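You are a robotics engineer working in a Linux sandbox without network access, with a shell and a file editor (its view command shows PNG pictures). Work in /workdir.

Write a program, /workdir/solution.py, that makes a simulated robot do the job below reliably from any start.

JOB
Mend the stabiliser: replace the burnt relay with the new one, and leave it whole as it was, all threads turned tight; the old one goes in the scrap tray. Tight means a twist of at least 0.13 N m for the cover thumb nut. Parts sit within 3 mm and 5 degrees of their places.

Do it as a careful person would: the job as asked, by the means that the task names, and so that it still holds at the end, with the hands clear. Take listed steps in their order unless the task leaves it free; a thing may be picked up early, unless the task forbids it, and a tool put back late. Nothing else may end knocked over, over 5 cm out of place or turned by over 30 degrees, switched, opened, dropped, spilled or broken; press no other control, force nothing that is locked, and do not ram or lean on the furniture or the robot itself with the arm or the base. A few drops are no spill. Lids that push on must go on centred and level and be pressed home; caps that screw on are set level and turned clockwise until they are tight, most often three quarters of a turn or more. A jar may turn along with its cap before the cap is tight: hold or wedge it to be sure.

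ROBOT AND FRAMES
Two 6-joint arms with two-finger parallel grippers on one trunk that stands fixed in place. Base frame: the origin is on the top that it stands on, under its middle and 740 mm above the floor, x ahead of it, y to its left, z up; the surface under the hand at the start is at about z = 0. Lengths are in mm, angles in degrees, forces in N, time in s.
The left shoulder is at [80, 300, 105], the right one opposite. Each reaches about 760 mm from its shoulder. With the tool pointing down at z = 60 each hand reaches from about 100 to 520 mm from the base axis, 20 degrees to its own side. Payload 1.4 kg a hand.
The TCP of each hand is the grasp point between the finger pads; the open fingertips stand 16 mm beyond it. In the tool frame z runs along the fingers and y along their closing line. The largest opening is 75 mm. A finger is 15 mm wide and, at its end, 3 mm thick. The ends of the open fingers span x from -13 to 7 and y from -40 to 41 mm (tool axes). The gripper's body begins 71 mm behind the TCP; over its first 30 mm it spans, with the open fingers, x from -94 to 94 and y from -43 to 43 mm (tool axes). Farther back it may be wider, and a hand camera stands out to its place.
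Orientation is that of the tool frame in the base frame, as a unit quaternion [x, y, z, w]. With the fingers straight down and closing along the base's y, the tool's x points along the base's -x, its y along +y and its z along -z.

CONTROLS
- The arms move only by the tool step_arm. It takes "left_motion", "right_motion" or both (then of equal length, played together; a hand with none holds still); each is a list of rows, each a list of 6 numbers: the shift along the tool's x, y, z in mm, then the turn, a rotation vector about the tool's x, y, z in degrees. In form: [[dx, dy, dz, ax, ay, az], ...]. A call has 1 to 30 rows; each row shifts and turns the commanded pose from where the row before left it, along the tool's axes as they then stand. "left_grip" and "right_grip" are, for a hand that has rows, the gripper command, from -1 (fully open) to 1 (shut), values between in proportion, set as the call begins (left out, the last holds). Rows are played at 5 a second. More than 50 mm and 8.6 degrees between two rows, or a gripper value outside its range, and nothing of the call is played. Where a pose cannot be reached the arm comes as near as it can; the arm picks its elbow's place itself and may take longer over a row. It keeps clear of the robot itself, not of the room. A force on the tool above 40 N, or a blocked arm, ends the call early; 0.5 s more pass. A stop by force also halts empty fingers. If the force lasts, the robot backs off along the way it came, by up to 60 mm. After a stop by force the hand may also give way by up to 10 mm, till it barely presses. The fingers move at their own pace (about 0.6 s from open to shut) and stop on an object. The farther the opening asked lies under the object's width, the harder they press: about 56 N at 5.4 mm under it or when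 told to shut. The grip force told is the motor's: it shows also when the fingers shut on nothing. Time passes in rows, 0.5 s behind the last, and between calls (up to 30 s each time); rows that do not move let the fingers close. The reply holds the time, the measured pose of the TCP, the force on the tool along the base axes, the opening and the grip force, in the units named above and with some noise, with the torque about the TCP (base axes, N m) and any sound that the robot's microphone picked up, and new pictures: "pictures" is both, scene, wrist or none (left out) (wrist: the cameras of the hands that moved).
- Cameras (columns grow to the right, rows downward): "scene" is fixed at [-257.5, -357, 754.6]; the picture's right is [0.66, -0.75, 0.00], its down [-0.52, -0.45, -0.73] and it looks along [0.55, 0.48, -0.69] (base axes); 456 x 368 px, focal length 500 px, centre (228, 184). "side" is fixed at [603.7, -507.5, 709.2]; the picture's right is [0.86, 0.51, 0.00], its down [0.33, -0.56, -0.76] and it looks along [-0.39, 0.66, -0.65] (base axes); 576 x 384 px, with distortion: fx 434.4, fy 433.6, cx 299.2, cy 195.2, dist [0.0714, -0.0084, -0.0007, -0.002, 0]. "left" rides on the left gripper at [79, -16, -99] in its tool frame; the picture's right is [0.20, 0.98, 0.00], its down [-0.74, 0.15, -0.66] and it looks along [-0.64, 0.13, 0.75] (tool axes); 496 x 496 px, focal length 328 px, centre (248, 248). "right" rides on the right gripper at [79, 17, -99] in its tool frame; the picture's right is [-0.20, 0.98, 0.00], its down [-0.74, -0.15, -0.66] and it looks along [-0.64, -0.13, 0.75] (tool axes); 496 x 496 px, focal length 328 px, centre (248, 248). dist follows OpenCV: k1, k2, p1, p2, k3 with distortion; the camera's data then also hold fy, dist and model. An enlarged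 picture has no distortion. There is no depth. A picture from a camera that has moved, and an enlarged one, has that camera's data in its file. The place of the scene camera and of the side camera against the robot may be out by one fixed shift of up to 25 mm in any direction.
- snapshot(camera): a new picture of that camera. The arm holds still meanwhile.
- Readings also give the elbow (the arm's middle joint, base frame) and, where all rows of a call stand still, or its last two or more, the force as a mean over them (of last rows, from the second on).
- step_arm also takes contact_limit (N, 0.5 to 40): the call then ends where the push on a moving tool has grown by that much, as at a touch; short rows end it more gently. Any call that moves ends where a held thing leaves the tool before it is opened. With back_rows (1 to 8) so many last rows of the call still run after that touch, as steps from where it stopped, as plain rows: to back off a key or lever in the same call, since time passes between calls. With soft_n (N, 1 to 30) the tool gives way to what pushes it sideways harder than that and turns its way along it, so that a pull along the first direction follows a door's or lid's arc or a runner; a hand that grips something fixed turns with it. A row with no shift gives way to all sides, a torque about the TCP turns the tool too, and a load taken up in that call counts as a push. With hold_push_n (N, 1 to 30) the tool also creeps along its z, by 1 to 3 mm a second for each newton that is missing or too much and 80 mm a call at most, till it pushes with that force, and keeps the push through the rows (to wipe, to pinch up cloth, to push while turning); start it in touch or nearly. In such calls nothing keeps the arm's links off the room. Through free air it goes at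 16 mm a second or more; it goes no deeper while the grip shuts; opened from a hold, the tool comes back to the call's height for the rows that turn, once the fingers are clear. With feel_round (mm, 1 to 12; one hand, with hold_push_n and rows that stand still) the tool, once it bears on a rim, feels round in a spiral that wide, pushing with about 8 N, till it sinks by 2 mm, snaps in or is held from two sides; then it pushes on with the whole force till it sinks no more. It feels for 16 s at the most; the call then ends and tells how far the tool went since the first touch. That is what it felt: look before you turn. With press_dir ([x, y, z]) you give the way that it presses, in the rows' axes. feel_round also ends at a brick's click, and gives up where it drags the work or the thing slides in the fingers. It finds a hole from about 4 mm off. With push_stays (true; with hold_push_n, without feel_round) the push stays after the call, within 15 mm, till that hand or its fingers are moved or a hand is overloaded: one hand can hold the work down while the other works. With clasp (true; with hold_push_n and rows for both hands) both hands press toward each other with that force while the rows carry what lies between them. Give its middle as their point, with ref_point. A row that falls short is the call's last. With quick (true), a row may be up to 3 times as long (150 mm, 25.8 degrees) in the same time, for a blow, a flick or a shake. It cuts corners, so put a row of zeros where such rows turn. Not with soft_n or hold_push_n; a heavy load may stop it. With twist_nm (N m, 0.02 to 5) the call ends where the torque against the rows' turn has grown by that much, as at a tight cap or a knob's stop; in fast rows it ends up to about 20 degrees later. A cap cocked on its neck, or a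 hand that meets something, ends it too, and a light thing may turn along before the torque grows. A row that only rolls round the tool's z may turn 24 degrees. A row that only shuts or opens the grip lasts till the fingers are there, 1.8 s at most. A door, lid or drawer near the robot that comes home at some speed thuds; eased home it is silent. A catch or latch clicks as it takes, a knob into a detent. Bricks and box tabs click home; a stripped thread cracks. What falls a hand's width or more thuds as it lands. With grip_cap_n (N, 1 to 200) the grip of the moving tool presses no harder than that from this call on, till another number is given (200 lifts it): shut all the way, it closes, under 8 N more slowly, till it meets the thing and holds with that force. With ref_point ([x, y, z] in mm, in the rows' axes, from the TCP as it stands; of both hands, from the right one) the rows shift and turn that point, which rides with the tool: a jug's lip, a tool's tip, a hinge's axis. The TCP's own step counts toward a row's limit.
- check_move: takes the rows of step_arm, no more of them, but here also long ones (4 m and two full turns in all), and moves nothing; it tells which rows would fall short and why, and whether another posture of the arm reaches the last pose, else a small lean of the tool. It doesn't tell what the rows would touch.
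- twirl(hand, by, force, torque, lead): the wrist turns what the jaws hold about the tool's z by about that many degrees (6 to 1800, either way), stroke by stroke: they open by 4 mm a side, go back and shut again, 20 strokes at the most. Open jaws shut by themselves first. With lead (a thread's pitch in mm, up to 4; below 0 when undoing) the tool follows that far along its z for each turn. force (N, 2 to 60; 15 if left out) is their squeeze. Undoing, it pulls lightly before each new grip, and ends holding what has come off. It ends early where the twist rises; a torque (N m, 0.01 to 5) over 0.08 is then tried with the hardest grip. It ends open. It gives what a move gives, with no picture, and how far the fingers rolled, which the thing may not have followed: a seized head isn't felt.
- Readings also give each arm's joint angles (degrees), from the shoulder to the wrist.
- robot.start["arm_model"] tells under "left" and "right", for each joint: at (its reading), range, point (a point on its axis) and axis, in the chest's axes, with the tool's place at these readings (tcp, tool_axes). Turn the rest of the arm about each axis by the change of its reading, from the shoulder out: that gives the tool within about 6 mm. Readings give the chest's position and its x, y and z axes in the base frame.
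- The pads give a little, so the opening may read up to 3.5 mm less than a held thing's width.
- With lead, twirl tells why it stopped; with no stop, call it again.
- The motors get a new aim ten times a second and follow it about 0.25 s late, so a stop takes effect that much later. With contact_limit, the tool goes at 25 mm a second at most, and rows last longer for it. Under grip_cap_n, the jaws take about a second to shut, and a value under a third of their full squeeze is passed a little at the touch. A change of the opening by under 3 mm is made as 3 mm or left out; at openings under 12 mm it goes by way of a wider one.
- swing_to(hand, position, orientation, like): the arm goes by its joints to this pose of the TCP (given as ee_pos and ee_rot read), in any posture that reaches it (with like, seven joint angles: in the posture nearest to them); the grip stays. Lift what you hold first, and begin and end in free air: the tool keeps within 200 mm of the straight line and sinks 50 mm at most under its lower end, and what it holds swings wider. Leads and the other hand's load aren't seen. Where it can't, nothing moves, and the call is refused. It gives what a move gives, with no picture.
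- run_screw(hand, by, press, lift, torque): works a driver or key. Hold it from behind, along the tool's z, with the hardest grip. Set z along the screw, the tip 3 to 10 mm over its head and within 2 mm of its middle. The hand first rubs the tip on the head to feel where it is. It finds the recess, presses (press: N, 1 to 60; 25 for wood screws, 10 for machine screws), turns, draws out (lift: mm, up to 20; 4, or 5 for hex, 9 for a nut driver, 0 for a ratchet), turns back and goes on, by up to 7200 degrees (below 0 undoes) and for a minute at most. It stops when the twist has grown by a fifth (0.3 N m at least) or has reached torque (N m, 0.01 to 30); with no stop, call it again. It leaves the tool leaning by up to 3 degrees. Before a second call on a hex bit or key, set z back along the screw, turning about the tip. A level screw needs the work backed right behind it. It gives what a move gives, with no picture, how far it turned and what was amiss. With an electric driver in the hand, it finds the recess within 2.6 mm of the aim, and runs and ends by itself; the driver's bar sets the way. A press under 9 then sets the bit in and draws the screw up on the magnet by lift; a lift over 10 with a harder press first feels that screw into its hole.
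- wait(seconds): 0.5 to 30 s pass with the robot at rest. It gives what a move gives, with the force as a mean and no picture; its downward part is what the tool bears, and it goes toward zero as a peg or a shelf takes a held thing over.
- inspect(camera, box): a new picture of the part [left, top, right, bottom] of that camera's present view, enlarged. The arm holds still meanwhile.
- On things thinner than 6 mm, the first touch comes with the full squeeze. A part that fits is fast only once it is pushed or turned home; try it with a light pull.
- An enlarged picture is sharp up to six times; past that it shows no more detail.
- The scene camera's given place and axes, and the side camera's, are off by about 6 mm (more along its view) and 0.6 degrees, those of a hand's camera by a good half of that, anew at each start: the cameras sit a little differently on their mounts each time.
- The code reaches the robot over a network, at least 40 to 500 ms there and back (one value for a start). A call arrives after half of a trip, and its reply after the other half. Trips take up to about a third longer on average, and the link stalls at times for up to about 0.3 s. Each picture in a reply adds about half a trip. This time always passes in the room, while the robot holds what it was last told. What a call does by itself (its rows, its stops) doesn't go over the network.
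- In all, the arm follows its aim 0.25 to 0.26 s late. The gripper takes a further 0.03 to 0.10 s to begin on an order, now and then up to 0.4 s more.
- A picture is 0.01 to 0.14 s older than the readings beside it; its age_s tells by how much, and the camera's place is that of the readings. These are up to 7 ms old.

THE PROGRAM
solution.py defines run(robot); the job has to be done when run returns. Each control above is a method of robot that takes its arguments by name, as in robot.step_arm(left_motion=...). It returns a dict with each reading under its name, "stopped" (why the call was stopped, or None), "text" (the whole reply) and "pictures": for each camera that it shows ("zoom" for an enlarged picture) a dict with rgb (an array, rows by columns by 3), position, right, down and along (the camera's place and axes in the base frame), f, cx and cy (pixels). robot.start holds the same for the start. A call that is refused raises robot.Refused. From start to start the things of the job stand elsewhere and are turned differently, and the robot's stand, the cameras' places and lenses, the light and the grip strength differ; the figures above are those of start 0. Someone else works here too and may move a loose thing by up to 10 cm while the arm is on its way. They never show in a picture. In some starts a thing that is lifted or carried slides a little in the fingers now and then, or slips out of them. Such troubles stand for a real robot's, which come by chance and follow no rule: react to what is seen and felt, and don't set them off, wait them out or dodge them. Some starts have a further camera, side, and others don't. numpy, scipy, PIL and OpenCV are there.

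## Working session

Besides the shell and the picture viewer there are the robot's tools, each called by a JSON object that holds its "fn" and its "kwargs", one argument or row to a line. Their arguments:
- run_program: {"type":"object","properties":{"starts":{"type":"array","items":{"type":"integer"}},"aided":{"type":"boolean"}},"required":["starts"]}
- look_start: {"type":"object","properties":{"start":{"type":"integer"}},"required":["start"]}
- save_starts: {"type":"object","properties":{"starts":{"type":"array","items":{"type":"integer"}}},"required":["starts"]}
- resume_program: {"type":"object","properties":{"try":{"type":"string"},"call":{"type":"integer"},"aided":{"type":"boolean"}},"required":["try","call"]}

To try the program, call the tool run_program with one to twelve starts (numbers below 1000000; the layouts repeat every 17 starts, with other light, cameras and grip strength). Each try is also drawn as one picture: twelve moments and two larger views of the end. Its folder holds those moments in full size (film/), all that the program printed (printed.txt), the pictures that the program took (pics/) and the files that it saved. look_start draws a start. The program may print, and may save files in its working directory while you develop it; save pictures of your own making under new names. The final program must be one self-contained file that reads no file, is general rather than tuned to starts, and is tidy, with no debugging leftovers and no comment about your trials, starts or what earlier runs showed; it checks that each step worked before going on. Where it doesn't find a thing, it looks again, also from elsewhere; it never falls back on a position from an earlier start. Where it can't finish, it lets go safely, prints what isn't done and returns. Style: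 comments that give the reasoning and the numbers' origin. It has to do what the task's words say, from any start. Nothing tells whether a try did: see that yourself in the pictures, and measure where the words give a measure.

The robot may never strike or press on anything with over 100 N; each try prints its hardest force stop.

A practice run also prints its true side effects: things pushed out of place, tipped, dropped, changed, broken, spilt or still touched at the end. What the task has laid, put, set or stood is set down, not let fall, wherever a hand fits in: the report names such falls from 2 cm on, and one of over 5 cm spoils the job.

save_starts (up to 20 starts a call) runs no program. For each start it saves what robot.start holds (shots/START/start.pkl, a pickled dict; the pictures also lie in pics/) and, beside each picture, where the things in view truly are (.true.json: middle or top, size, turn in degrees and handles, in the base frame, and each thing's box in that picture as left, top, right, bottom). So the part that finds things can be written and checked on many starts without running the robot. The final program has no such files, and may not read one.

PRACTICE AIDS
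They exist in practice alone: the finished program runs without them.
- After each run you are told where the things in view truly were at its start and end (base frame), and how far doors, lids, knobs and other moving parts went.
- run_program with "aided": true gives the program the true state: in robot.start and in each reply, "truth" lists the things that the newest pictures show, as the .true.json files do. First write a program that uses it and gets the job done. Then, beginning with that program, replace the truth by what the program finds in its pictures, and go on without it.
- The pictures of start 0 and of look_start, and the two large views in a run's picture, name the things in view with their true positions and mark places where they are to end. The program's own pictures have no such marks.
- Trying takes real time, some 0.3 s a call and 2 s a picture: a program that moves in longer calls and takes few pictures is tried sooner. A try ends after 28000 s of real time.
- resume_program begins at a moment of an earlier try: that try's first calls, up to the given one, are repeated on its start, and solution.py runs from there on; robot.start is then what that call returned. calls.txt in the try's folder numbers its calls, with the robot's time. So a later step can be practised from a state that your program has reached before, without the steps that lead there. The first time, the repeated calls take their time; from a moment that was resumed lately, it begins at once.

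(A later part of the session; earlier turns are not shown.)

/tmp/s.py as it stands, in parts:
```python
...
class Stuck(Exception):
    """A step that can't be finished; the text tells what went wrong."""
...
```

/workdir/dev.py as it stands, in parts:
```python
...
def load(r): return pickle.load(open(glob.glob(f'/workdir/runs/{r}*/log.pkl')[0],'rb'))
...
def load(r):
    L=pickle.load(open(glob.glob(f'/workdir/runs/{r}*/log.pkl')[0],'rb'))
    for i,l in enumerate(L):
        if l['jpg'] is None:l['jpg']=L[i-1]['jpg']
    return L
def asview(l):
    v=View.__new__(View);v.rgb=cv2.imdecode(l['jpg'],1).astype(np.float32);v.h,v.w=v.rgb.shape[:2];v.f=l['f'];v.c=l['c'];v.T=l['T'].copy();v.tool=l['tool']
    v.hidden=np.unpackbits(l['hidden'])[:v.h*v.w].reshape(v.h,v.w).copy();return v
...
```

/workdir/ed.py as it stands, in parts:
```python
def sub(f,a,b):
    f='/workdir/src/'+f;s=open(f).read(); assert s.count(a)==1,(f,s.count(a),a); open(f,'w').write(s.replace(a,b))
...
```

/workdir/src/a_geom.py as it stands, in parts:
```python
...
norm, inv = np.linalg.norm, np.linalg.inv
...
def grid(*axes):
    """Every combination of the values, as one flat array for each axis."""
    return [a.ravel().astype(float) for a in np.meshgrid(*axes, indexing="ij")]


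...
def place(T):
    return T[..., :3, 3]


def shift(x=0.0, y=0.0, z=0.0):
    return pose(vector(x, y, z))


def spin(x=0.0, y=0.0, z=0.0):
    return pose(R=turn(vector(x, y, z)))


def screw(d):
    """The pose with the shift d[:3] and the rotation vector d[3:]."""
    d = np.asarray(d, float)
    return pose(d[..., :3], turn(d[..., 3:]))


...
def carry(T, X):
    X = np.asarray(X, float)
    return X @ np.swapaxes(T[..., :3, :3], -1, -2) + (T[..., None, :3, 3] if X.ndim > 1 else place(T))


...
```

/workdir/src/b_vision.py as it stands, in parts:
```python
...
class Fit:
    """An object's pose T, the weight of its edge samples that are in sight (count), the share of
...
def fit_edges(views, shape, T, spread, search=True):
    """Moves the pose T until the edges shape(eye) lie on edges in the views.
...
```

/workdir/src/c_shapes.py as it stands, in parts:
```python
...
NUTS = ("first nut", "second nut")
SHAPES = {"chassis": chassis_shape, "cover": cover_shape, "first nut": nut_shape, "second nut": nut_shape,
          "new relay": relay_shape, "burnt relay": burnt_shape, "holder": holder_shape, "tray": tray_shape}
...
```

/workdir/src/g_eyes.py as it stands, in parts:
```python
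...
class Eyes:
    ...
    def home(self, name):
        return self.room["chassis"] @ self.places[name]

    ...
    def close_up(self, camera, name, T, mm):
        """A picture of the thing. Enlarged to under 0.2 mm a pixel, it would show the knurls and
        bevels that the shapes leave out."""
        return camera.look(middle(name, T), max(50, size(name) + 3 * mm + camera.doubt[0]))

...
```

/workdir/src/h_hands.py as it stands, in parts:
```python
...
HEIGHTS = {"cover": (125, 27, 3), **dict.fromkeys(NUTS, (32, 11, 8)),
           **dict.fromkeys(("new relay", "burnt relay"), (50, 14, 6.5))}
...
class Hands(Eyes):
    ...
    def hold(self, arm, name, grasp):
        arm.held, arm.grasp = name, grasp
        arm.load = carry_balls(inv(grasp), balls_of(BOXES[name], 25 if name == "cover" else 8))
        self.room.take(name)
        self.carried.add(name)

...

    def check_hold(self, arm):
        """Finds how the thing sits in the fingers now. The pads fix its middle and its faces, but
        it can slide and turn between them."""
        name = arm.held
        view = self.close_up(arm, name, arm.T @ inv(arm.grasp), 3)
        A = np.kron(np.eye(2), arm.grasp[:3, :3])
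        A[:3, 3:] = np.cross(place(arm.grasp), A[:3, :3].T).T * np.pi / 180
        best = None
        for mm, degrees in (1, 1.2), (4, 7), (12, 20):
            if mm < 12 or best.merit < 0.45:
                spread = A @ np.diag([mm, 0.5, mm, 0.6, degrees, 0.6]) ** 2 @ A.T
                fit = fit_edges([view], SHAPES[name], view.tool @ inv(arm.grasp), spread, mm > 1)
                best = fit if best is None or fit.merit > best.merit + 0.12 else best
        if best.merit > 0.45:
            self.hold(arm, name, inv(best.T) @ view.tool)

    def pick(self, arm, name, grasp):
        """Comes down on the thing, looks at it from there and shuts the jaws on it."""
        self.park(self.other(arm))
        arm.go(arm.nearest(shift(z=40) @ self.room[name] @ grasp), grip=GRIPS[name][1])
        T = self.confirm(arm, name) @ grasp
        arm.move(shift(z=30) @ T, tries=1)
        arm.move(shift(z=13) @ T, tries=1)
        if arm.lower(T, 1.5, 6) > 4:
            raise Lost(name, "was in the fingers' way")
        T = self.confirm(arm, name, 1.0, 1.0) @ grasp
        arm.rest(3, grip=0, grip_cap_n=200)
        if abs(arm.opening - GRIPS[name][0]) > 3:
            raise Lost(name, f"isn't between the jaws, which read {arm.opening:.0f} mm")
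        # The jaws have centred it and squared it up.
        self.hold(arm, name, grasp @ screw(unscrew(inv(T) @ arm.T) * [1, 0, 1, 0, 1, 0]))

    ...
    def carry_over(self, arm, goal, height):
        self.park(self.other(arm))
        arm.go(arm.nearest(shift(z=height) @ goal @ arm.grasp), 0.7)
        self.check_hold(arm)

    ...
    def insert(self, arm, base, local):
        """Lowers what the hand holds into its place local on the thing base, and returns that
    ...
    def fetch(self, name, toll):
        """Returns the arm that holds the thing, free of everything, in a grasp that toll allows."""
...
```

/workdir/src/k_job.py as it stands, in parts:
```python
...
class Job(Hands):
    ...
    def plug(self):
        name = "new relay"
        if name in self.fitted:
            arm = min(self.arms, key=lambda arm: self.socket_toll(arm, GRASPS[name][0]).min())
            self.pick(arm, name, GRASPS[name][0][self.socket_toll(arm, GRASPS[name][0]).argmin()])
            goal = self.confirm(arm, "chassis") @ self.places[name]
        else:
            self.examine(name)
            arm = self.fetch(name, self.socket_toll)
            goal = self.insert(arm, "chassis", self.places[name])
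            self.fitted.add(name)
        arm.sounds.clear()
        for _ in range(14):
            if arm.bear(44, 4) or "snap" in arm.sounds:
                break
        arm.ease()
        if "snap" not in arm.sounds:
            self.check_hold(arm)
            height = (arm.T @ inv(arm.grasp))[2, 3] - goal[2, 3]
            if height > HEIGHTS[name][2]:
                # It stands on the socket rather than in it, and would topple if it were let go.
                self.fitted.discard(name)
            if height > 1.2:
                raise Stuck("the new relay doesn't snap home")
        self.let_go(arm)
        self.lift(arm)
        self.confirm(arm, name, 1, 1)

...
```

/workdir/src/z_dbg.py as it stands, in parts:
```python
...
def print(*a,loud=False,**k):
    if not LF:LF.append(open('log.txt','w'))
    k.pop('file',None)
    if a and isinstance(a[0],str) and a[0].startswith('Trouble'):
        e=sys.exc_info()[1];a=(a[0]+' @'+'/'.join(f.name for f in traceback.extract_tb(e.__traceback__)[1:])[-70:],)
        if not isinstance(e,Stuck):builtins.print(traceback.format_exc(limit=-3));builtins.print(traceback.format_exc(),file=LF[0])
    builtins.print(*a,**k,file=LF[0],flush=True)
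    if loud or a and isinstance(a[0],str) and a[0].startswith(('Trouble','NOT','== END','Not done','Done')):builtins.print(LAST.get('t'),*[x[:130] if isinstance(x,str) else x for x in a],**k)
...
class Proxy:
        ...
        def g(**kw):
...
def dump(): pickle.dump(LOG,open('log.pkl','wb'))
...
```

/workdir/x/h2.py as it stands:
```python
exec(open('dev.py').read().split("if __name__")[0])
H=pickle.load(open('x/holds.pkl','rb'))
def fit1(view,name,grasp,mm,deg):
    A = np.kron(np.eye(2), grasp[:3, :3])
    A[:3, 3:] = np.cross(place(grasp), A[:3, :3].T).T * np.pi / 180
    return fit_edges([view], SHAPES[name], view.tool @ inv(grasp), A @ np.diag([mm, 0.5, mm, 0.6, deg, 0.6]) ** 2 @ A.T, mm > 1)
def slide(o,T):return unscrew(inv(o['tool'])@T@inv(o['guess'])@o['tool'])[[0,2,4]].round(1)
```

View /workdir/v/a.png

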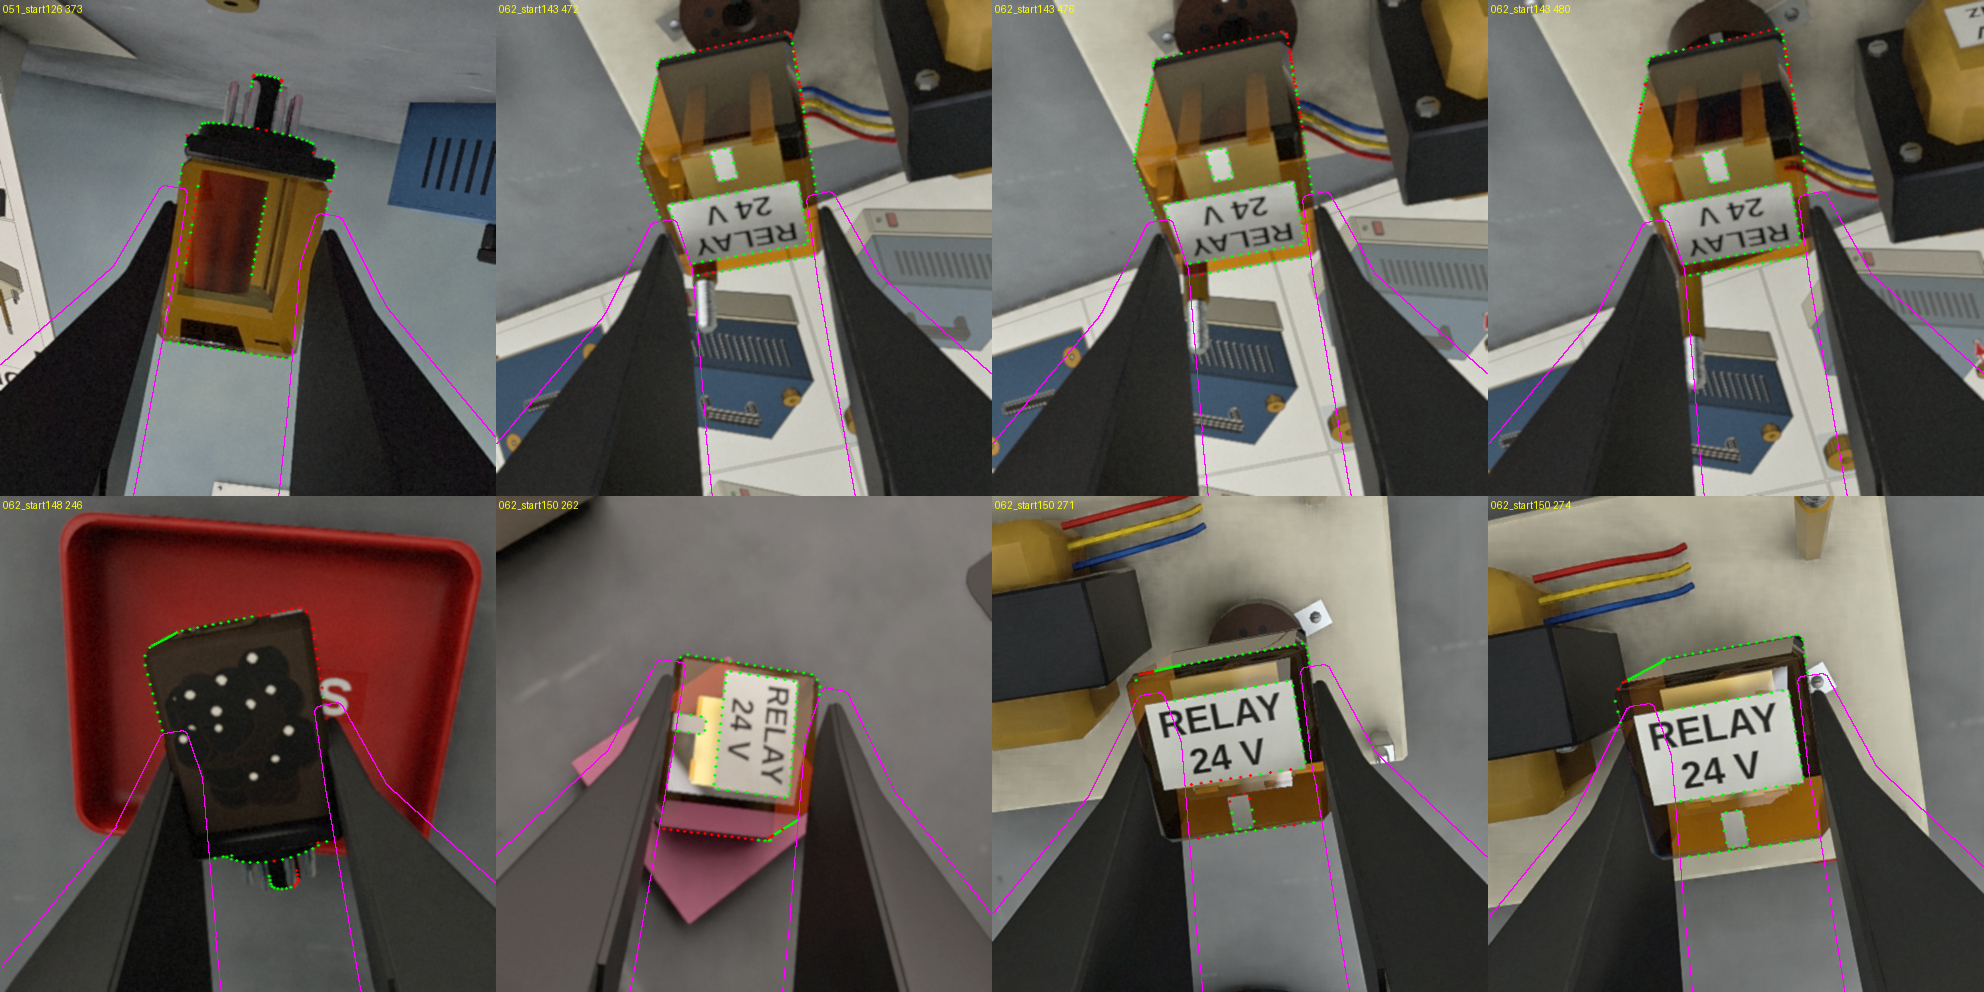

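```bash
cd /workdir && cat > x/h4.py <<'EOF'
exec(open('x/h2.py').read())
part=int(sys.argv[1]);R={}
for n,o in enumerate(H):
    if n%2!=part:continue
    v=asview(o);name=o['tag'].split(':')[1];g=inv(o['guess'])@o['tool']
    F=[fit1(v,name,g,1,1.2)]+[fit1(v,name,g@screw([-x,0,-z,0,-r,0]),4,7) for x,z,r in zip(*grid((0,-9,9),(0,10,20),(0,-14,14)))]
    R[n]=[(f.T,f.count,f.quality) for f in F]
pickle.dump(R,open(f'x/h4_{part}.pkl','wb'))
EOF
export OMP_NUM_THREADS=1 OPENBLAS_NUM_THREADS=1; time (python3 x/h4.py 0 & python3 x/h4.py 1; wait)
cat > x/h5.py <<'EOF'
exec(open('x/h2.py').read())
R={**pickle.load(open('x/h4_0.pkl','rb')),**pickle.load(open('x/h4_1.pkl','rb'))}
D=[]
for n,o in enumerate(H):
    name=o['tag'].split(':')[1];old=None
    for T,q,c in o['fits']:
        f=Fit(T,c,q);old=f if old is None or f.merit>old.merit+.12 else old
    F=[Fit(*r) for r in R[n]]
    best=F[0]
    if F[1].merit>best.merit+.12:best=F[1]
    far=max(F[1:],key=lambda f:f.evidence)
    if far.merit>max(best.merit+.12,.6):best=far
    tip=np.array([0,0,-18 if 'relay' in name else 46 if name=='cover' else 0])
    d=norm(carry(best.T,tip)-carry(old.T,tip))
    if d>1:
        print(n,o['run'],o['i'],name,'old',round(old.merit,2),round(old.count),slide(o,old.T),'new',round(best.merit,2),round(best.count),slide(o,best.T),round(d,1));D.append((n,old.T,best.T))
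pickle.dump(D,open('x/h5.pkl','wb'))
EOF
python3 x/h5.py
```

```text
8 049_start101 1134 second nut old 0.43 47 [-0.4 -0.3 -0.1] new 0.59 49 [ 3.5 -0.2  4.8] 5.7
10 050_start106 162 second nut old 0.84 47 [-1.1 -1.   4.2] new 0.77 48 [-0.8 -0.5 -0. ] 1.2
74 050_start110 208 second nut old 0.63 48 [-1.1 -1.5  3.1] new 0.74 52 [  0.1   3.2 -15.9] 6.6
90 050_start112 172 second nut old 0.81 48 [-1.3 -1.9  4.3] new 0.73 49 [-1.6 -1.   2.3] 1.3
107 050_start113 230 second nut old 0.69 49 [-1.5 -0.3  0.1] new 0.84 47 [-1.4 -1.8  4.9] 2.4
210 051_start118 234 second nut old 0.7 49 [-0.1 -0.1 -0.1] new 0.85 52 [  3.6   2.4 -22.3] 3.9
290 051_start122 243 second nut old 0.7 50 [0.9 0.3 0.4] new 0.86 49 [ 1.8 -2.3  6.1] 4.0
357 051_start126 373 new relay old 0.65 80 [ -4.7  12.1 -19. ] new 0.92 67 [-14.   20.7  -0.1] 3.2
358 051_start126 376 new relay old 0.54 79 [-0.1  0.3 -0.1] new 0.9 67 [-13.6   7.9  19. ] 3.6
375 051_start127 231 new relay old 0.76 67 [ 0.2 -0.2  0.5] new 0.9 65 [ 0.5 -1.5 -2.3] 1.3
410 053_start129 637 cover old 0.94 68 [ 7.6  9.7 -0.5] new 0.92 68 [ 8.9  8.7 -0.8] 1.2
414 053_start129 656 second nut old 0.71 47 [0.6 0.2 0.2] new 0.78 48 [-0.1  2.  -1. ] 2.2
499 062_start142 198 first nut old 0.62 48 [ 0.  -0.4 -0.1] new 0.77 48 [ 1.1 -3.4  4.9] 4.1
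500 062_start142 203 second nut old 0.76 48 [ 0.  -0.3 -0.1] new 0.89 48 [ 0.6 -2.2  3.4] 2.6
516 062_start143 182 second nut old 0.72 48 [0.7 0.8 0.8] new 0.76 48 [ 0.9 -0.2  3.3] 1.4
518 062_start143 217 burnt relay old 0.76 63 [ 0.6 -0.4 -0.8] new 0.88 75 [-0.7 -0.7  4.2] 3.5
524 062_start143 472 new relay old 0.37 92 [-0.1 -0.1 -0.1] new 0.85 117 [ 11.1  27.7 -16. ] 31.0
525 062_start143 476 new relay old 0.37 94 [ 0.1  0.4 -0.6] new 0.8 118 [ 11.1  27.7 -15.9] 30.3
526 062_start143 480 new relay old 0.5 91 [  1.3  16.3 -11.6] new 0.86 117 [ 11.3  27.4 -14.7] 13.6
554 062_start145 157 first nut old 0.63 50 [-1.8 -0.2  1.4] new 0.83 51 [  0.3   3.1 -17.1] 4.9
555 062_start145 162 second nut old 0.56 50 [-0.9  0.4  0.3] new 0.71 49 [-0.7 -1.1  4.6] 2.3
588 062_start147 191 first nut old 0.65 48 [-1.4 -0.   0.3] new 0.81 49 [-2.2  2.8 -5.8] 4.0
604 062_start148 191 second nut old 0.55 48 [-0.5 -1.2 -0.3] new 0.7 52 [  0.9   1.8 -16.1] 4.6
639 062_start150 161 first nut old 0.64 47 [ 0.3 -0.1  0.1] new 0.79 46 [ 0.9 -1.8  3.5] 2.5
645 062_start150 262 new relay old 0.67 86 [-13.7   9.5  -8.9] new 0.84 91 [-20.   19.8  -5.7] 13.4
647 062_start150 271 new relay old 0.81 82 [-0.8  8.2 -9.4] new 0.94 82 [-1.8  9.9 -9.2] 2.0
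648 062_start150 274 new relay old 0.86 82 [-0.1  0.1  0. ] new 0.99 85 [ 1.1 -0.4  4.6] 5.7
697 062_start152 179 second nut old 0.72 48 [ 0.8 -0.1  0. ] new 0.83 48 [ 1.3 -1.3  1.6] 1.6
real	3m40.213s
user	7m15.701s
sys	0m0.649s
```

```bash
cd /workdir && cat ed.py && python3 - <<'EOF'
exec(open('/workdir/ed.py').read())
s=open('src/h_hands.py').read()
a=s.index('    def check_hold(self, arm):');b=s.index('    def pick(self, arm, name, grasp):')
new='''    def check_hold(self, arm):
        """Finds how the thing sits in the fingers now. The pads fix its middle and its faces, but
        it can turn between them and slide as far as their tips."""
        def fit(grasp, mm, degrees):
            A = np.kron(np.eye(2), grasp[:3, :3])
            A[:3, 3:] = np.cross(place(grasp), A[:3, :3].T).T * np.pi / 180
            spread = A @ np.diag([mm, 0.5, mm, 0.6, degrees, 0.6]) ** 2 @ A.T
            return fit_edges([view], SHAPES[name], view.tool @ inv(grasp), spread, mm > 1)

        name = arm.held
        view = self.close_up(arm, name, arm.T @ inv(arm.grasp), 3)
        same, near = fit(arm.grasp, 1, 1.2), fit(arm.grasp, 4, 7)
        best = near if near.merit > same.merit + 0.12 else same
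        # A nut is so small that it also fits in false poses; it is sought farther only if need be.
        if name not in NUTS or best.merit < 0.45:
            x, z, angle = grid((-9, 0, 9), (0, -10, -20), (-14, 0, 14))
            fits = [fit(grasp, 4, 7) for grasp in arm.grasp @ shift(x, 0, z) @ spin(y=angle)]
            far = max(fits, key=lambda fit: fit.evidence)
            best = far if far.merit > max(best.merit + 0.12, 0.6) else best
        if best.merit > 0.45:
            self.hold(arm, name, inv(best.T) @ view.tool)

'''
open('src/h_hands.py','w').write(s[:a]+new+s[b:])
sub('k_job.py','''            arm = self.fetch(name, self.socket_toll)
            goal = self.insert(arm, "chassis", self.places[name])
''','''            arm = self.fetch(name, self.socket_toll)
            taken = place(arm.grasp)
            self.carry_over(arm, self.home(name), HEIGHTS[name][0])
            # After a slide of 15 mm, less than half of the pads' hold on the case is left.
            if norm(place(arm.grasp) - taken) > 15:
                raise Stuck("the new relay has slid too far in the fingers to be pressed home")
            goal = self.insert(arm, "chassis", self.places[name])
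''')
EOF
sed -n 1,103p src/a_geom.py; cat mk.sh
```

```text
def sub(f,a,b):
    f='/workdir/src/'+f;s=open(f).read(); assert s.count(a)==1,(f,s.count(a),a); open(f,'w').write(s.replace(a,b))
def between_(f,a,b,new):
    f='/workdir/src/'+f;s=open(f).read(); i=s.index(a);j=s.index(b,i); open(f,'w').write(s[:i]+new+s[j:])
"""Mends the stabiliser: undoes its two thumb nuts, takes the cover off, pulls the burnt relay and
lays it in the scrap tray, plugs the new one in, puts the cover back and tightens the nuts.

The things are found by fitting their outlines to the pictures. The arms' readings are out by
degrees, so the stabiliser first serves as a target to calibrate them, and every grasp and every
insertion is aimed once more with the camera on the hand that does it. Each step checks its own
outcome; after any trouble the hands draw back, look for what is lost and begin the step anew.
"""

import cv2
import numpy as np
from scipy import ndimage
from scipy.optimize import least_squares
from scipy.spatial.transform import Rotation

# ---------------------------------------------------------------- geometry
# Poses are 4 x 4 matrices, lengths are in mm and angles in degrees. Most of these helpers also
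# take whole arrays, so that thousands of poses can be weighed at once.

EX, EY, EZ = np.eye(3)
norm, inv = np.linalg.norm, np.linalg.inv


def unit(v):
    v = np.asarray(v, float)
    return v / (norm(v, axis=-1, keepdims=True) + 1e-12)


def vector(x=0.0, y=0.0, z=0.0):
    return np.stack(np.broadcast_arrays(x, y, z), -1).astype(float)


def grid(*axes):
    """Every combination of the values, as one flat array for each axis."""
    return [a.ravel().astype(float) for a in np.meshgrid(*axes, indexing="ij")]


def turn(v):
    v = np.radians(np.asarray(v, float))
    return Rotation.from_rotvec(v.reshape(-1, 3)).as_matrix().reshape(v.shape + (3,))


def rotvec(R):
    R = np.asarray(R)[..., :3, :3]
    return np.degrees(Rotation.from_matrix(R.reshape(-1, 3, 3)).as_rotvec()).reshape(R.shape[:-1])


def pose(p=(0, 0, 0), R=np.eye(3)):
    p, R = np.asarray(p, float), np.asarray(R)[..., :3, :3]
    T = np.zeros(np.broadcast_shapes(p.shape[:-1], R.shape[:-2]) + (4, 4))
    T[..., :3, :3], T[..., :3, 3], T[..., 3, 3] = R, p, 1
    return T


def place(T):
    return T[..., :3, 3]


def shift(x=0.0, y=0.0, z=0.0):
    return pose(vector(x, y, z))


def spin(x=0.0, y=0.0, z=0.0):
    return pose(R=turn(vector(x, y, z)))


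def screw(d):
    """The pose with the shift d[:3] and the rotation vector d[3:]."""
    d = np.asarray(d, float)
    return pose(d[..., :3], turn(d[..., 3:]))


def unscrew(T):
    return np.concatenate([place(T), rotvec(T)], -1)


def carry(T, X):
    X = np.asarray(X, float)
    return X @ np.swapaxes(T[..., :3, :3], -1, -2) + (T[..., None, :3, 3] if X.ndim > 1 else place(T))


def heading(v):
    return np.degrees(np.arctan2(v[..., 1], v[..., 0]))


def bearing(angle):
    return vector(np.cos(np.radians(angle)), np.sin(np.radians(angle)))


def wrap(angle, period=360.0):
    return (angle + period / 2) % period - period / 2


def between(a, b):
    return np.degrees(np.arccos(np.clip((unit(a) * unit(b)).sum(-1), -1, 1)))


def corners(low, high, bevel=0.0):
    """The corners of a box; with bevel, those of a box whose edges are cut back by that much."""
    middle, half = np.add(high, low) / 2, np.subtract(high, low) / 2
    signs = vector(*grid(*[(-1, 1)] * 3))
    return np.vstack([middle + signs * (half - bevel * (1 - axis)) for axis in np.eye(3)[:3 if bevel else 1]])

#!/bin/bash
# mk.sh 'python settings' : debug build
cd /workdir; (cat src/[a-y]_*.py src/z_dbg.py; echo "$1") > solution.py; python3 -m py_compile solution.py
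```

```bash
cd /workdir && ./mk.sh 'NOSIDE=0.4'
```

```text
(no output)
```

{"fn": "run_program", "kwargs": {
  "starts": [153,154,155,156,157,158,159,160,161,162,163,164],
  "aided": true
}}

```text
start 153: the program ran to its end; ended at 1035 s after 732 calls; force stops 0; side effects: none; picture: runs/063_start153/film.png
truly, at the start (base frame, mm): stabiliser cover middle [253.0, 10.0, 99.0], turned -90.0 degrees; new relay middle [359.0, 175.0, 18.0], turned 20.0 degrees; cover thumb nut middle [289.0, -62.0, 129.0], turned -90.0 degrees; cover thumb nut middle [217.0, 82.0, 129.0], turned -90.0 degrees; scrap top [238.0, -220.0, 4.0], turned -90.0 degrees; scrap tray middle [238.0, -220.0, 13.0], turned -90.0 degrees; relay holder middle [223.0, 210.0, 10.0], turned -90.0 degrees; leaflet middle [547.0, 65.0, 133.0], turned -99.0 degrees; voltage stabiliser middle [253.0, 10.0, 67.0], turned -90.0 degrees
truly, at the end (base frame, mm): stabiliser cover middle [253.0, 10.0, 99.0], turned -90.0 degrees; new relay middle [242.0, -36.0, 81.0], turned -90.0 degrees; cover thumb nut middle [289.0, -62.0, 128.0], turned -90.0 degrees; cover thumb nut middle [217.0, 82.0, 128.0], turned -102.0 degrees; scrap tray middle [238.0, -219.0, 13.0], turned -90.0 degrees; relay holder middle [223.0, 212.0, 10.0], turned -90.0 degrees; voltage stabiliser middle [253.0, 10.0, 67.0], turned -90.0 degrees; leaflet middle [547.0, 65.0, 133.0], turned -99.0 degrees
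1035.4 == END call 732 t 1035.4 real 1231

start 154: the program ran to its end; ended at 1312 s after 796 calls; force stops 0; side effects: none; picture: runs/063_start154/film.png
truly, at the start (base frame, mm): stabiliser cover middle [203.0, 60.0, 99.0], turned -90.0 degrees; new relay middle [7.0, 127.0, 18.0], turned -131.0 degrees; cover thumb nut middle [239.0, -12.0, 129.0], turned -90.0 degrees; cover thumb nut middle [167.0, 132.0, 129.0], turned -90.0 degrees; scrap top [188.0, -170.0, 4.0], turned -90.0 degrees; scrap tray middle [188.0, -170.0, 13.0], turned -90.0 degrees; relay holder middle [173.0, 260.0, 10.0], turned -90.0 degrees; leaflet middle [470.0, -48.0, 133.0], turned -104.0 degrees; voltage stabiliser middle [203.0, 60.0, 67.0], turned -90.0 degrees
truly, at the end (base frame, mm): stabiliser cover middle [202.0, 60.0, 99.0], turned -90.0 degrees; new relay middle [191.0, 14.0, 81.0], turned -90.0 degrees; cover thumb nut middle [239.0, -12.0, 129.0], turned 113.0 degrees; cover thumb nut middle [167.0, 132.0, 129.0], turned 139.0 degrees; burnt relay middle [191.0, -170.0, 22.0], turned 45.0 degrees; scrap top [190.0, -171.0, 4.0], turned -90.0 degrees; relay holder middle [170.0, 260.0, 10.0], turned -90.0 degrees; scrap tray middle [190.0, -171.0, 13.0], turned -90.0 degrees; voltage stabiliser middle [203.0, 60.0, 67.0], turned -90.0 degrees; leaflet middle [470.0, -48.0, 133.0], turned -104.0 degrees
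548.4 Trouble: the burnt relay slipped out of the fingers. @scrap/carry_over/go/follow/trace/play/play
862.9 Trouble: the cover doesn't show in its place. @put_cover_on/fetch/pick/confirm
1312.4 == END call 796 t 1312.4 real 1479

start 155: the program ran to its end; ended at 838 s after 532 calls; force stops 0; side effects: none; picture: runs/063_start155/film.png
truly, at the start (base frame, mm): stabiliser cover middle [253.0, -90.0, 99.0], turned -90.0 degrees; new relay middle [22.0, -100.0, 18.0], turned -1.0 degrees; cover thumb nut middle [289.0, -162.0, 129.0], turned -90.0 degrees; cover thumb nut middle [217.0, -18.0, 129.0], turned -90.0 degrees; scrap top [238.0, -320.0, 4.0], turned -90.0 degrees; scrap tray middle [238.0, -320.0, 13.0], turned -90.0 degrees; voltage stabiliser middle [253.0, -90.0, 67.0], turned -90.0 degrees; leaflet middle [493.0, -136.0, 133.0], turned -109.0 degrees; relay holder middle [223.0, 110.0, 10.0], turned -90.0 degrees
truly, at the end (base frame, mm): stabiliser cover middle [253.0, -90.0, 99.0], turned -90.0 degrees; new relay middle [22.0, -100.0, 18.0], turned -1.0 degrees; cover thumb nut middle [364.0, -656.0, 7.0], turned -89.0 degrees; cover thumb nut middle [349.0, 101.0, 7.0], turned 5.0 degrees; scrap top [238.0, -320.0, 4.0], turned -90.0 degrees; scrap tray middle [238.0, -320.0, 13.0], turned -90.0 degrees; voltage stabiliser middle [253.0, -90.0, 67.0], turned -90.0 degrees; relay holder middle [223.0, 110.0, 10.0], turned -90.0 degrees; leaflet middle [493.0, -136.0, 133.0], turned -109.0 degrees
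368.5 Trouble: the second nut slipped out of the fingers. @>/undo/put_aside/leave/w/set_down/carry_over/go/follow/trace/play/play
457.1 Trouble: the second nut can't be found. @recover/find_again/w/find/sightings
550.7 Trouble: the second nut can't be found. @recover/find_again/w/find/sightings
645.8 Trouble: the second nut can't be found. @recover/find_again/w/find/sightings
741.0 Trouble: the second nut can't be found. @recover/find_again/w/find/sightings
829.6 Trouble: the second nut can't be found. @recover/find_again/w/find/sightings
829.6 NOT DONE undo the second nut

start 156: the program ran to its end; ended at 1089 s after 812 calls; force stops 0; side effects: none; picture: runs/063_start156/film.png
truly, at the start (base frame, mm): stabiliser cover middle [253.0, 10.0, 99.0], turned -90.0 degrees; new relay middle [355.0, 173.0, 18.0], turned 133.0 degrees; cover thumb nut middle [289.0, -62.0, 129.0], turned -90.0 degrees; cover thumb nut middle [217.0, 82.0, 129.0], turned -90.0 degrees; scrap top [238.0, -220.0, 4.0], turned -90.0 degrees; scrap tray middle [238.0, -220.0, 13.0], turned -90.0 degrees; relay holder middle [223.0, 210.0, 10.0], turned -90.0 degrees; leaflet middle [571.0, 52.0, 133.0], turned -110.0 degrees; voltage stabiliser middle [253.0, 10.0, 67.0], turned -90.0 degrees
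truly, at the end (base frame, mm): stabiliser cover middle [253.0, 11.0, 99.0], turned -90.0 degrees; new relay middle [242.0, -36.0, 81.0], turned -90.0 degrees; cover thumb nut middle [289.0, -62.0, 128.0], turned -92.0 degrees; cover thumb nut middle [217.0, 82.0, 129.0], turned 134.0 degrees; burnt relay middle [238.0, -207.0, 22.0], turned -90.0 degrees; scrap tray middle [238.0, -219.0, 13.0], turned -90.0 degrees; relay holder middle [224.0, 208.0, 10.0], turned -90.0 degrees; voltage stabiliser middle [253.0, 10.0, 67.0], turned -90.0 degrees
1089.4 == END call 812 t 1089.4 real 1310

start 157: the program ran to its end; ended at 1047 s after 695 calls; force stops 0; side effects: none; picture: runs/063_start157/film.png
truly, at the start (base frame, mm): stabiliser cover middle [253.0, 10.0, 99.0], turned -90.0 degrees; new relay middle [314.0, 220.0, 18.0], turned 80.0 degrees; cover thumb nut middle [289.0, -62.0, 129.0], turned -90.0 degrees; cover thumb nut middle [217.0, 82.0, 129.0], turned -90.0 degrees; scrap top [238.0, -220.0, 4.0], turned -90.0 degrees; relay holder middle [223.0, 210.0, 10.0], turned -90.0 degrees; scrap tray middle [238.0, -220.0, 13.0], turned -90.0 degrees; leaflet middle [500.0, 74.0, 133.0], turned -75.0 degrees; voltage stabiliser middle [253.0, 10.0, 67.0], turned -90.0 degrees
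truly, at the end (base frame, mm): stabiliser cover middle [252.0, 9.0, 99.0], turned -90.0 degrees; new relay middle [241.0, -36.0, 81.0], turned -90.0 degrees; cover thumb nut middle [289.0, -62.0, 128.0], turned -89.0 degrees; cover thumb nut middle [217.0, 82.0, 128.0], turned -12.0 degrees; burnt relay middle [237.0, -208.0, 22.0], turned -88.0 degrees; scrap top [238.0, -220.0, 4.0], turned -90.0 degrees; scrap tray middle [238.0, -220.0, 13.0], turned -90.0 degrees; relay holder middle [220.0, 209.0, 10.0], turned -90.0 degrees; voltage stabiliser middle [253.0, 10.0, 67.0], turned -90.0 degrees; leaflet middle [500.0, 74.0, 133.0], turned -75.0 degrees
0 no side
748.2 Trouble: the first nut doesn't show in its place. @<lambda>/screw_on/fetch/pick/confirm
1047.4 == END call 695 t 1047.4 real 1223

start 158: the program ran to its end; ended at 1079 s after 774 calls; force stops 0; side effects: none; picture: runs/063_start158/film.png
truly, at the start (base frame, mm): stabiliser cover middle [253.0, 10.0, 99.0], turned -90.0 degrees; new relay middle [327.0, 178.0, 18.0], turned 161.0 degrees; cover thumb nut middle [289.0, -62.0, 129.0], turned -90.0 degrees; cover thumb nut middle [217.0, 82.0, 129.0], turned -90.0 degrees; scrap top [238.0, -220.0, 4.0], turned -90.0 degrees; scrap tray middle [238.0, -220.0, 13.0], turned -90.0 degrees; relay holder middle [223.0, 210.0, 10.0], turned -90.0 degrees; leaflet middle [558.0, 61.0, 133.0], turned -77.0 degrees; voltage stabiliser middle [253.0, 10.0, 67.0], turned -90.0 degrees
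truly, at the end (base frame, mm): stabiliser cover middle [253.0, 10.0, 99.0], turned -90.0 degrees; new relay middle [241.0, -36.0, 81.0], turned -90.0 degrees; cover thumb nut middle [289.0, -62.0, 128.0], turned -84.0 degrees; cover thumb nut middle [217.0, 82.0, 128.0], turned 76.0 degrees; burnt relay middle [238.0, -215.0, 22.0], turned -177.0 degrees; scrap top [238.0, -219.0, 4.0], turned -90.0 degrees; scrap tray middle [238.0, -219.0, 13.0], turned -90.0 degrees; relay holder middle [222.0, 209.0, 10.0], turned -90.0 degrees; voltage stabiliser middle [253.0, 10.0, 67.0], turned -90.0 degrees
0 no side
748.0 Trouble: the first nut slipped out of the fingers. @<lambda>/screw_on/fetch/lift/move/follow/trace/play/play
1079.4 == END call 774 t 1079.4 real 1263

start 159: the program ran to its end; ended at 1095 s after 778 calls; force stops 0; side effects: none; picture: runs/063_start159/film.png
truly, at the start (base frame, mm): stabiliser cover middle [253.0, -90.0, 99.0], turned -90.0 degrees; new relay middle [44.0, 100.0, 18.0], turned -78.0 degrees; cover thumb nut middle [289.0, -162.0, 129.0], turned -90.0 degrees; cover thumb nut middle [217.0, -18.0, 129.0], turned -90.0 degrees; scrap top [238.0, -320.0, 4.0], turned -90.0 degrees; scrap tray middle [238.0, -320.0, 13.0], turned -90.0 degrees; voltage stabiliser middle [253.0, -90.0, 67.0], turned -90.0 degrees; relay holder middle [223.0, 110.0, 10.0], turned -90.0 degrees; leaflet middle [533.0, 7.0, 133.0], turned -85.0 degrees
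truly, at the end (base frame, mm): stabiliser cover middle [253.0, -90.0, 99.0], turned -90.0 degrees; new relay middle [241.0, -136.0, 81.0], turned -90.0 degrees; cover thumb nut middle [289.0, -162.0, 128.0], turned -56.0 degrees; cover thumb nut middle [217.0, -18.0, 128.0], turned -61.0 degrees; burnt relay middle [243.0, -310.0, 22.0], turned -120.0 degrees; scrap top [238.0, -320.0, 4.0], turned -90.0 degrees; scrap tray middle [238.0, -320.0, 13.0], turned -90.0 degrees; relay holder middle [224.0, 111.0, 10.0], turned -90.0 degrees; voltage stabiliser middle [253.0, -90.0, 67.0], turned -90.0 degrees
555.6 Trouble: the new relay doesn't show in its place. @plug/fetch/pick/confirm
1095.2 == END call 778 t 1095.2 real 1305

start 160: the program ran to its end; ended at 1122 s after 712 calls; force stops 0; side effects: none; picture: runs/063_start160/film.png
truly, at the start (base frame, mm): stabiliser cover middle [253.0, -90.0, 99.0], turned -90.0 degrees; new relay middle [229.0, 220.0, 18.0], turned 128.0 degrees; cover thumb nut middle [289.0, -162.0, 129.0], turned -90.0 degrees; cover thumb nut middle [217.0, -18.0, 129.0], turned -90.0 degrees; scrap top [238.0, -320.0, 4.0], turned -90.0 degrees; leaflet middle [522.0, -188.0, 133.0], turned -74.0 degrees; scrap tray middle [238.0, -320.0, 13.0], turned -90.0 degrees; voltage stabiliser middle [253.0, -90.0, 67.0], turned -90.0 degrees; relay holder middle [223.0, 110.0, 10.0], turned -90.0 degrees
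truly, at the end (base frame, mm): stabiliser cover middle [253.0, -90.0, 99.0], turned -90.0 degrees; new relay middle [241.0, -136.0, 81.0], turned -90.0 degrees; cover thumb nut middle [289.0, -162.0, 128.0], turned -62.0 degrees; cover thumb nut middle [217.0, -18.0, 129.0], turned 146.0 degrees; burnt relay middle [244.0, -325.0, 22.0], turned -44.0 degrees; scrap top [239.0, -320.0, 4.0], turned -90.0 degrees; scrap tray middle [239.0, -320.0, 13.0], turned -90.0 degrees; voltage stabiliser middle [253.0, -90.0, 67.0], turned -90.0 degrees; relay holder middle [224.0, 107.0, 10.0], turned -90.0 degrees; leaflet middle [522.0, -188.0, 133.0], turned -74.0 degrees
0 no side
1121.8 == END call 712 t 1121.8 real 1318

start 161: the program ran to its end; ended at 1071 s after 723 calls; force stops 0; side effects: none; picture: runs/063_start161/film.png
truly, at the start (base frame, mm): stabiliser cover middle [203.0, 10.0, 99.0], turned -90.0 degrees; new relay middle [329.0, -51.0, 18.0], turned -89.0 degrees; cover thumb nut middle [239.0, -62.0, 129.0], turned -90.0 degrees; cover thumb nut middle [167.0, 82.0, 129.0], turned -90.0 degrees; scrap top [188.0, -220.0, 4.0], turned -90.0 degrees; scrap tray middle [188.0, -220.0, 13.0], turned -90.0 degrees; relay holder middle [173.0, 210.0, 10.0], turned -90.0 degrees; leaflet middle [531.0, 65.0, 133.0], turned -94.0 degrees; voltage stabiliser middle [203.0, 10.0, 67.0], turned -90.0 degrees
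truly, at the end (base frame, mm): stabiliser cover middle [202.0, 10.0, 99.0], turned -90.0 degrees; new relay middle [192.0, -36.0, 81.0], turned -90.0 degrees; cover thumb nut middle [239.0, -62.0, 128.0], turned -87.0 degrees; cover thumb nut middle [167.0, 82.0, 129.0], turned -15.0 degrees; burnt relay middle [191.0, -223.0, 22.0], turned 43.0 degrees; scrap top [188.0, -220.0, 4.0], turned -90.0 degrees; scrap tray middle [188.0, -220.0, 13.0], turned -90.0 degrees; relay holder middle [172.0, 213.0, 10.0], turned -90.0 degrees; voltage stabiliser middle [203.0, 10.0, 67.0], turned -90.0 degrees; leaflet middle [531.0, 65.0, 133.0], turned -94.0 degrees
1071.3 == END call 723 t 1071.3 real 1271

start 162: the program ran to its end; ended at 1065 s after 739 calls; force stops 0; side effects: none; picture: runs/063_start162/film.png
truly, at the start (base frame, mm): stabiliser cover middle [253.0, 10.0, 99.0], turned -90.0 degrees; new relay middle [303.0, 280.0, 18.0], turned 1.0 degrees; cover thumb nut middle [289.0, -62.0, 129.0], turned -90.0 degrees; cover thumb nut middle [217.0, 82.0, 129.0], turned -90.0 degrees; scrap top [238.0, -220.0, 4.0], turned -90.0 degrees; scrap tray middle [238.0, -220.0, 13.0], turned -90.0 degrees; relay holder middle [223.0, 210.0, 10.0], turned -90.0 degrees; voltage stabiliser middle [253.0, 10.0, 67.0], turned -90.0 degrees; leaflet middle [601.0, -28.0, 133.0], turned -97.0 degrees
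truly, at the end (base frame, mm): stabiliser cover middle [252.0, 10.0, 99.0], turned -90.0 degrees; new relay middle [241.0, -36.0, 81.0], turned -90.0 degrees; cover thumb nut middle [289.0, -62.0, 129.0], turned 89.0 degrees; cover thumb nut middle [217.0, 82.0, 128.0], turned -57.0 degrees; burnt relay middle [237.0, -210.0, 22.0], turned -180.0 degrees; scrap top [238.0, -220.0, 4.0], turned -90.0 degrees; scrap tray middle [238.0, -220.0, 13.0], turned -90.0 degrees; relay holder middle [224.0, 211.0, 10.0], turned -90.0 degrees; voltage stabiliser middle [253.0, 10.0, 67.0], turned -90.0 degrees
0 no side
1065.2 == END call 739 t 1065.2 real 1256

start 163: the program ran to its end; ended at 1201 s after 818 calls; force stops 0; side effects: none; picture: runs/063_start163/film.png
truly, at the start (base frame, mm): stabiliser cover middle [203.0, 60.0, 99.0], turned -90.0 degrees; new relay middle [263.0, 338.0, 18.0], turned 153.0 degrees; cover thumb nut middle [239.0, -12.0, 129.0], turned -90.0 degrees; cover thumb nut middle [167.0, 132.0, 129.0], turned -90.0 degrees; scrap top [188.0, -170.0, 4.0], turned -90.0 degrees; relay holder middle [173.0, 260.0, 10.0], turned -90.0 degrees; leaflet middle [515.0, 53.0, 133.0], turned -93.0 degrees; scrap tray middle [188.0, -170.0, 13.0], turned -90.0 degrees; voltage stabiliser middle [203.0, 60.0, 67.0], turned -90.0 degrees
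truly, at the end (base frame, mm): stabiliser cover middle [202.0, 61.0, 99.0], turned -90.0 degrees; new relay middle [191.0, 14.0, 81.0], turned -90.0 degrees; cover thumb nut middle [239.0, -12.0, 129.0], turned 110.0 degrees; cover thumb nut middle [167.0, 132.0, 129.0], turned -40.0 degrees; scrap top [188.0, -170.0, 4.0], turned -90.0 degrees; relay holder middle [170.0, 258.0, 10.0], turned -90.0 degrees; scrap tray middle [188.0, -170.0, 13.0], turned -90.0 degrees; voltage stabiliser middle [203.0, 60.0, 67.0], turned -90.0 degrees; leaflet middle [515.0, 53.0, 133.0], turned -93.0 degrees
0 no side
399.8 Trouble: the cover slipped out of the fingers. @take_cover_off/fetch/lift/move/follow/trace/play/play
453.9 Trouble: the cover slipped out of the fingers. @take_cover_off/fetch/lift/move/follow/trace/play/play
667.0 Trouble: the new relay doesn't show in its place. @plug/fetch/pick/confirm
1201.1 == END call 818 t 1201.1 real 1372

start 164: the program ran to its end; ended at 1159 s after 778 calls; force stops 0; side effects: none; picture: runs/063_start164/film.png
truly, at the start (base frame, mm): stabiliser cover middle [253.0, -90.0, 99.0], turned -90.0 degrees; new relay middle [109.0, 83.0, 18.0], turned 164.0 degrees; cover thumb nut middle [289.0, -162.0, 129.0], turned -90.0 degrees; cover thumb nut middle [217.0, -18.0, 129.0], turned -90.0 degrees; scrap top [238.0, -320.0, 4.0], turned -90.0 degrees; scrap tray middle [238.0, -320.0, 13.0], turned -90.0 degrees; voltage stabiliser middle [253.0, -90.0, 67.0], turned -90.0 degrees; relay holder middle [223.0, 110.0, 10.0], turned -90.0 degrees; leaflet middle [580.0, -45.0, 133.0], turned -87.0 degrees
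truly, at the end (base frame, mm): stabiliser cover middle [253.0, -90.0, 99.0], turned -90.0 degrees; new relay middle [241.0, -136.0, 81.0], turned -90.0 degrees; cover thumb nut middle [289.0, -162.0, 128.0], turned 119.0 degrees; cover thumb nut middle [217.0, -18.0, 129.0], turned 103.0 degrees; burnt relay middle [245.0, -324.0, 22.0], turned -46.0 degrees; scrap top [238.0, -320.0, 4.0], turned -90.0 degrees; scrap tray middle [238.0, -320.0, 13.0], turned -90.0 degrees; relay holder middle [224.0, 112.0, 10.0], turned -90.0 degrees; voltage stabiliser middle [253.0, -90.0, 67.0], turned -90.0 degrees
590.0 Trouble: the new relay doesn't show in its place. @plug/fetch/pick/confirm
1158.9 == END call 778 t 1158.9 real 1361
```

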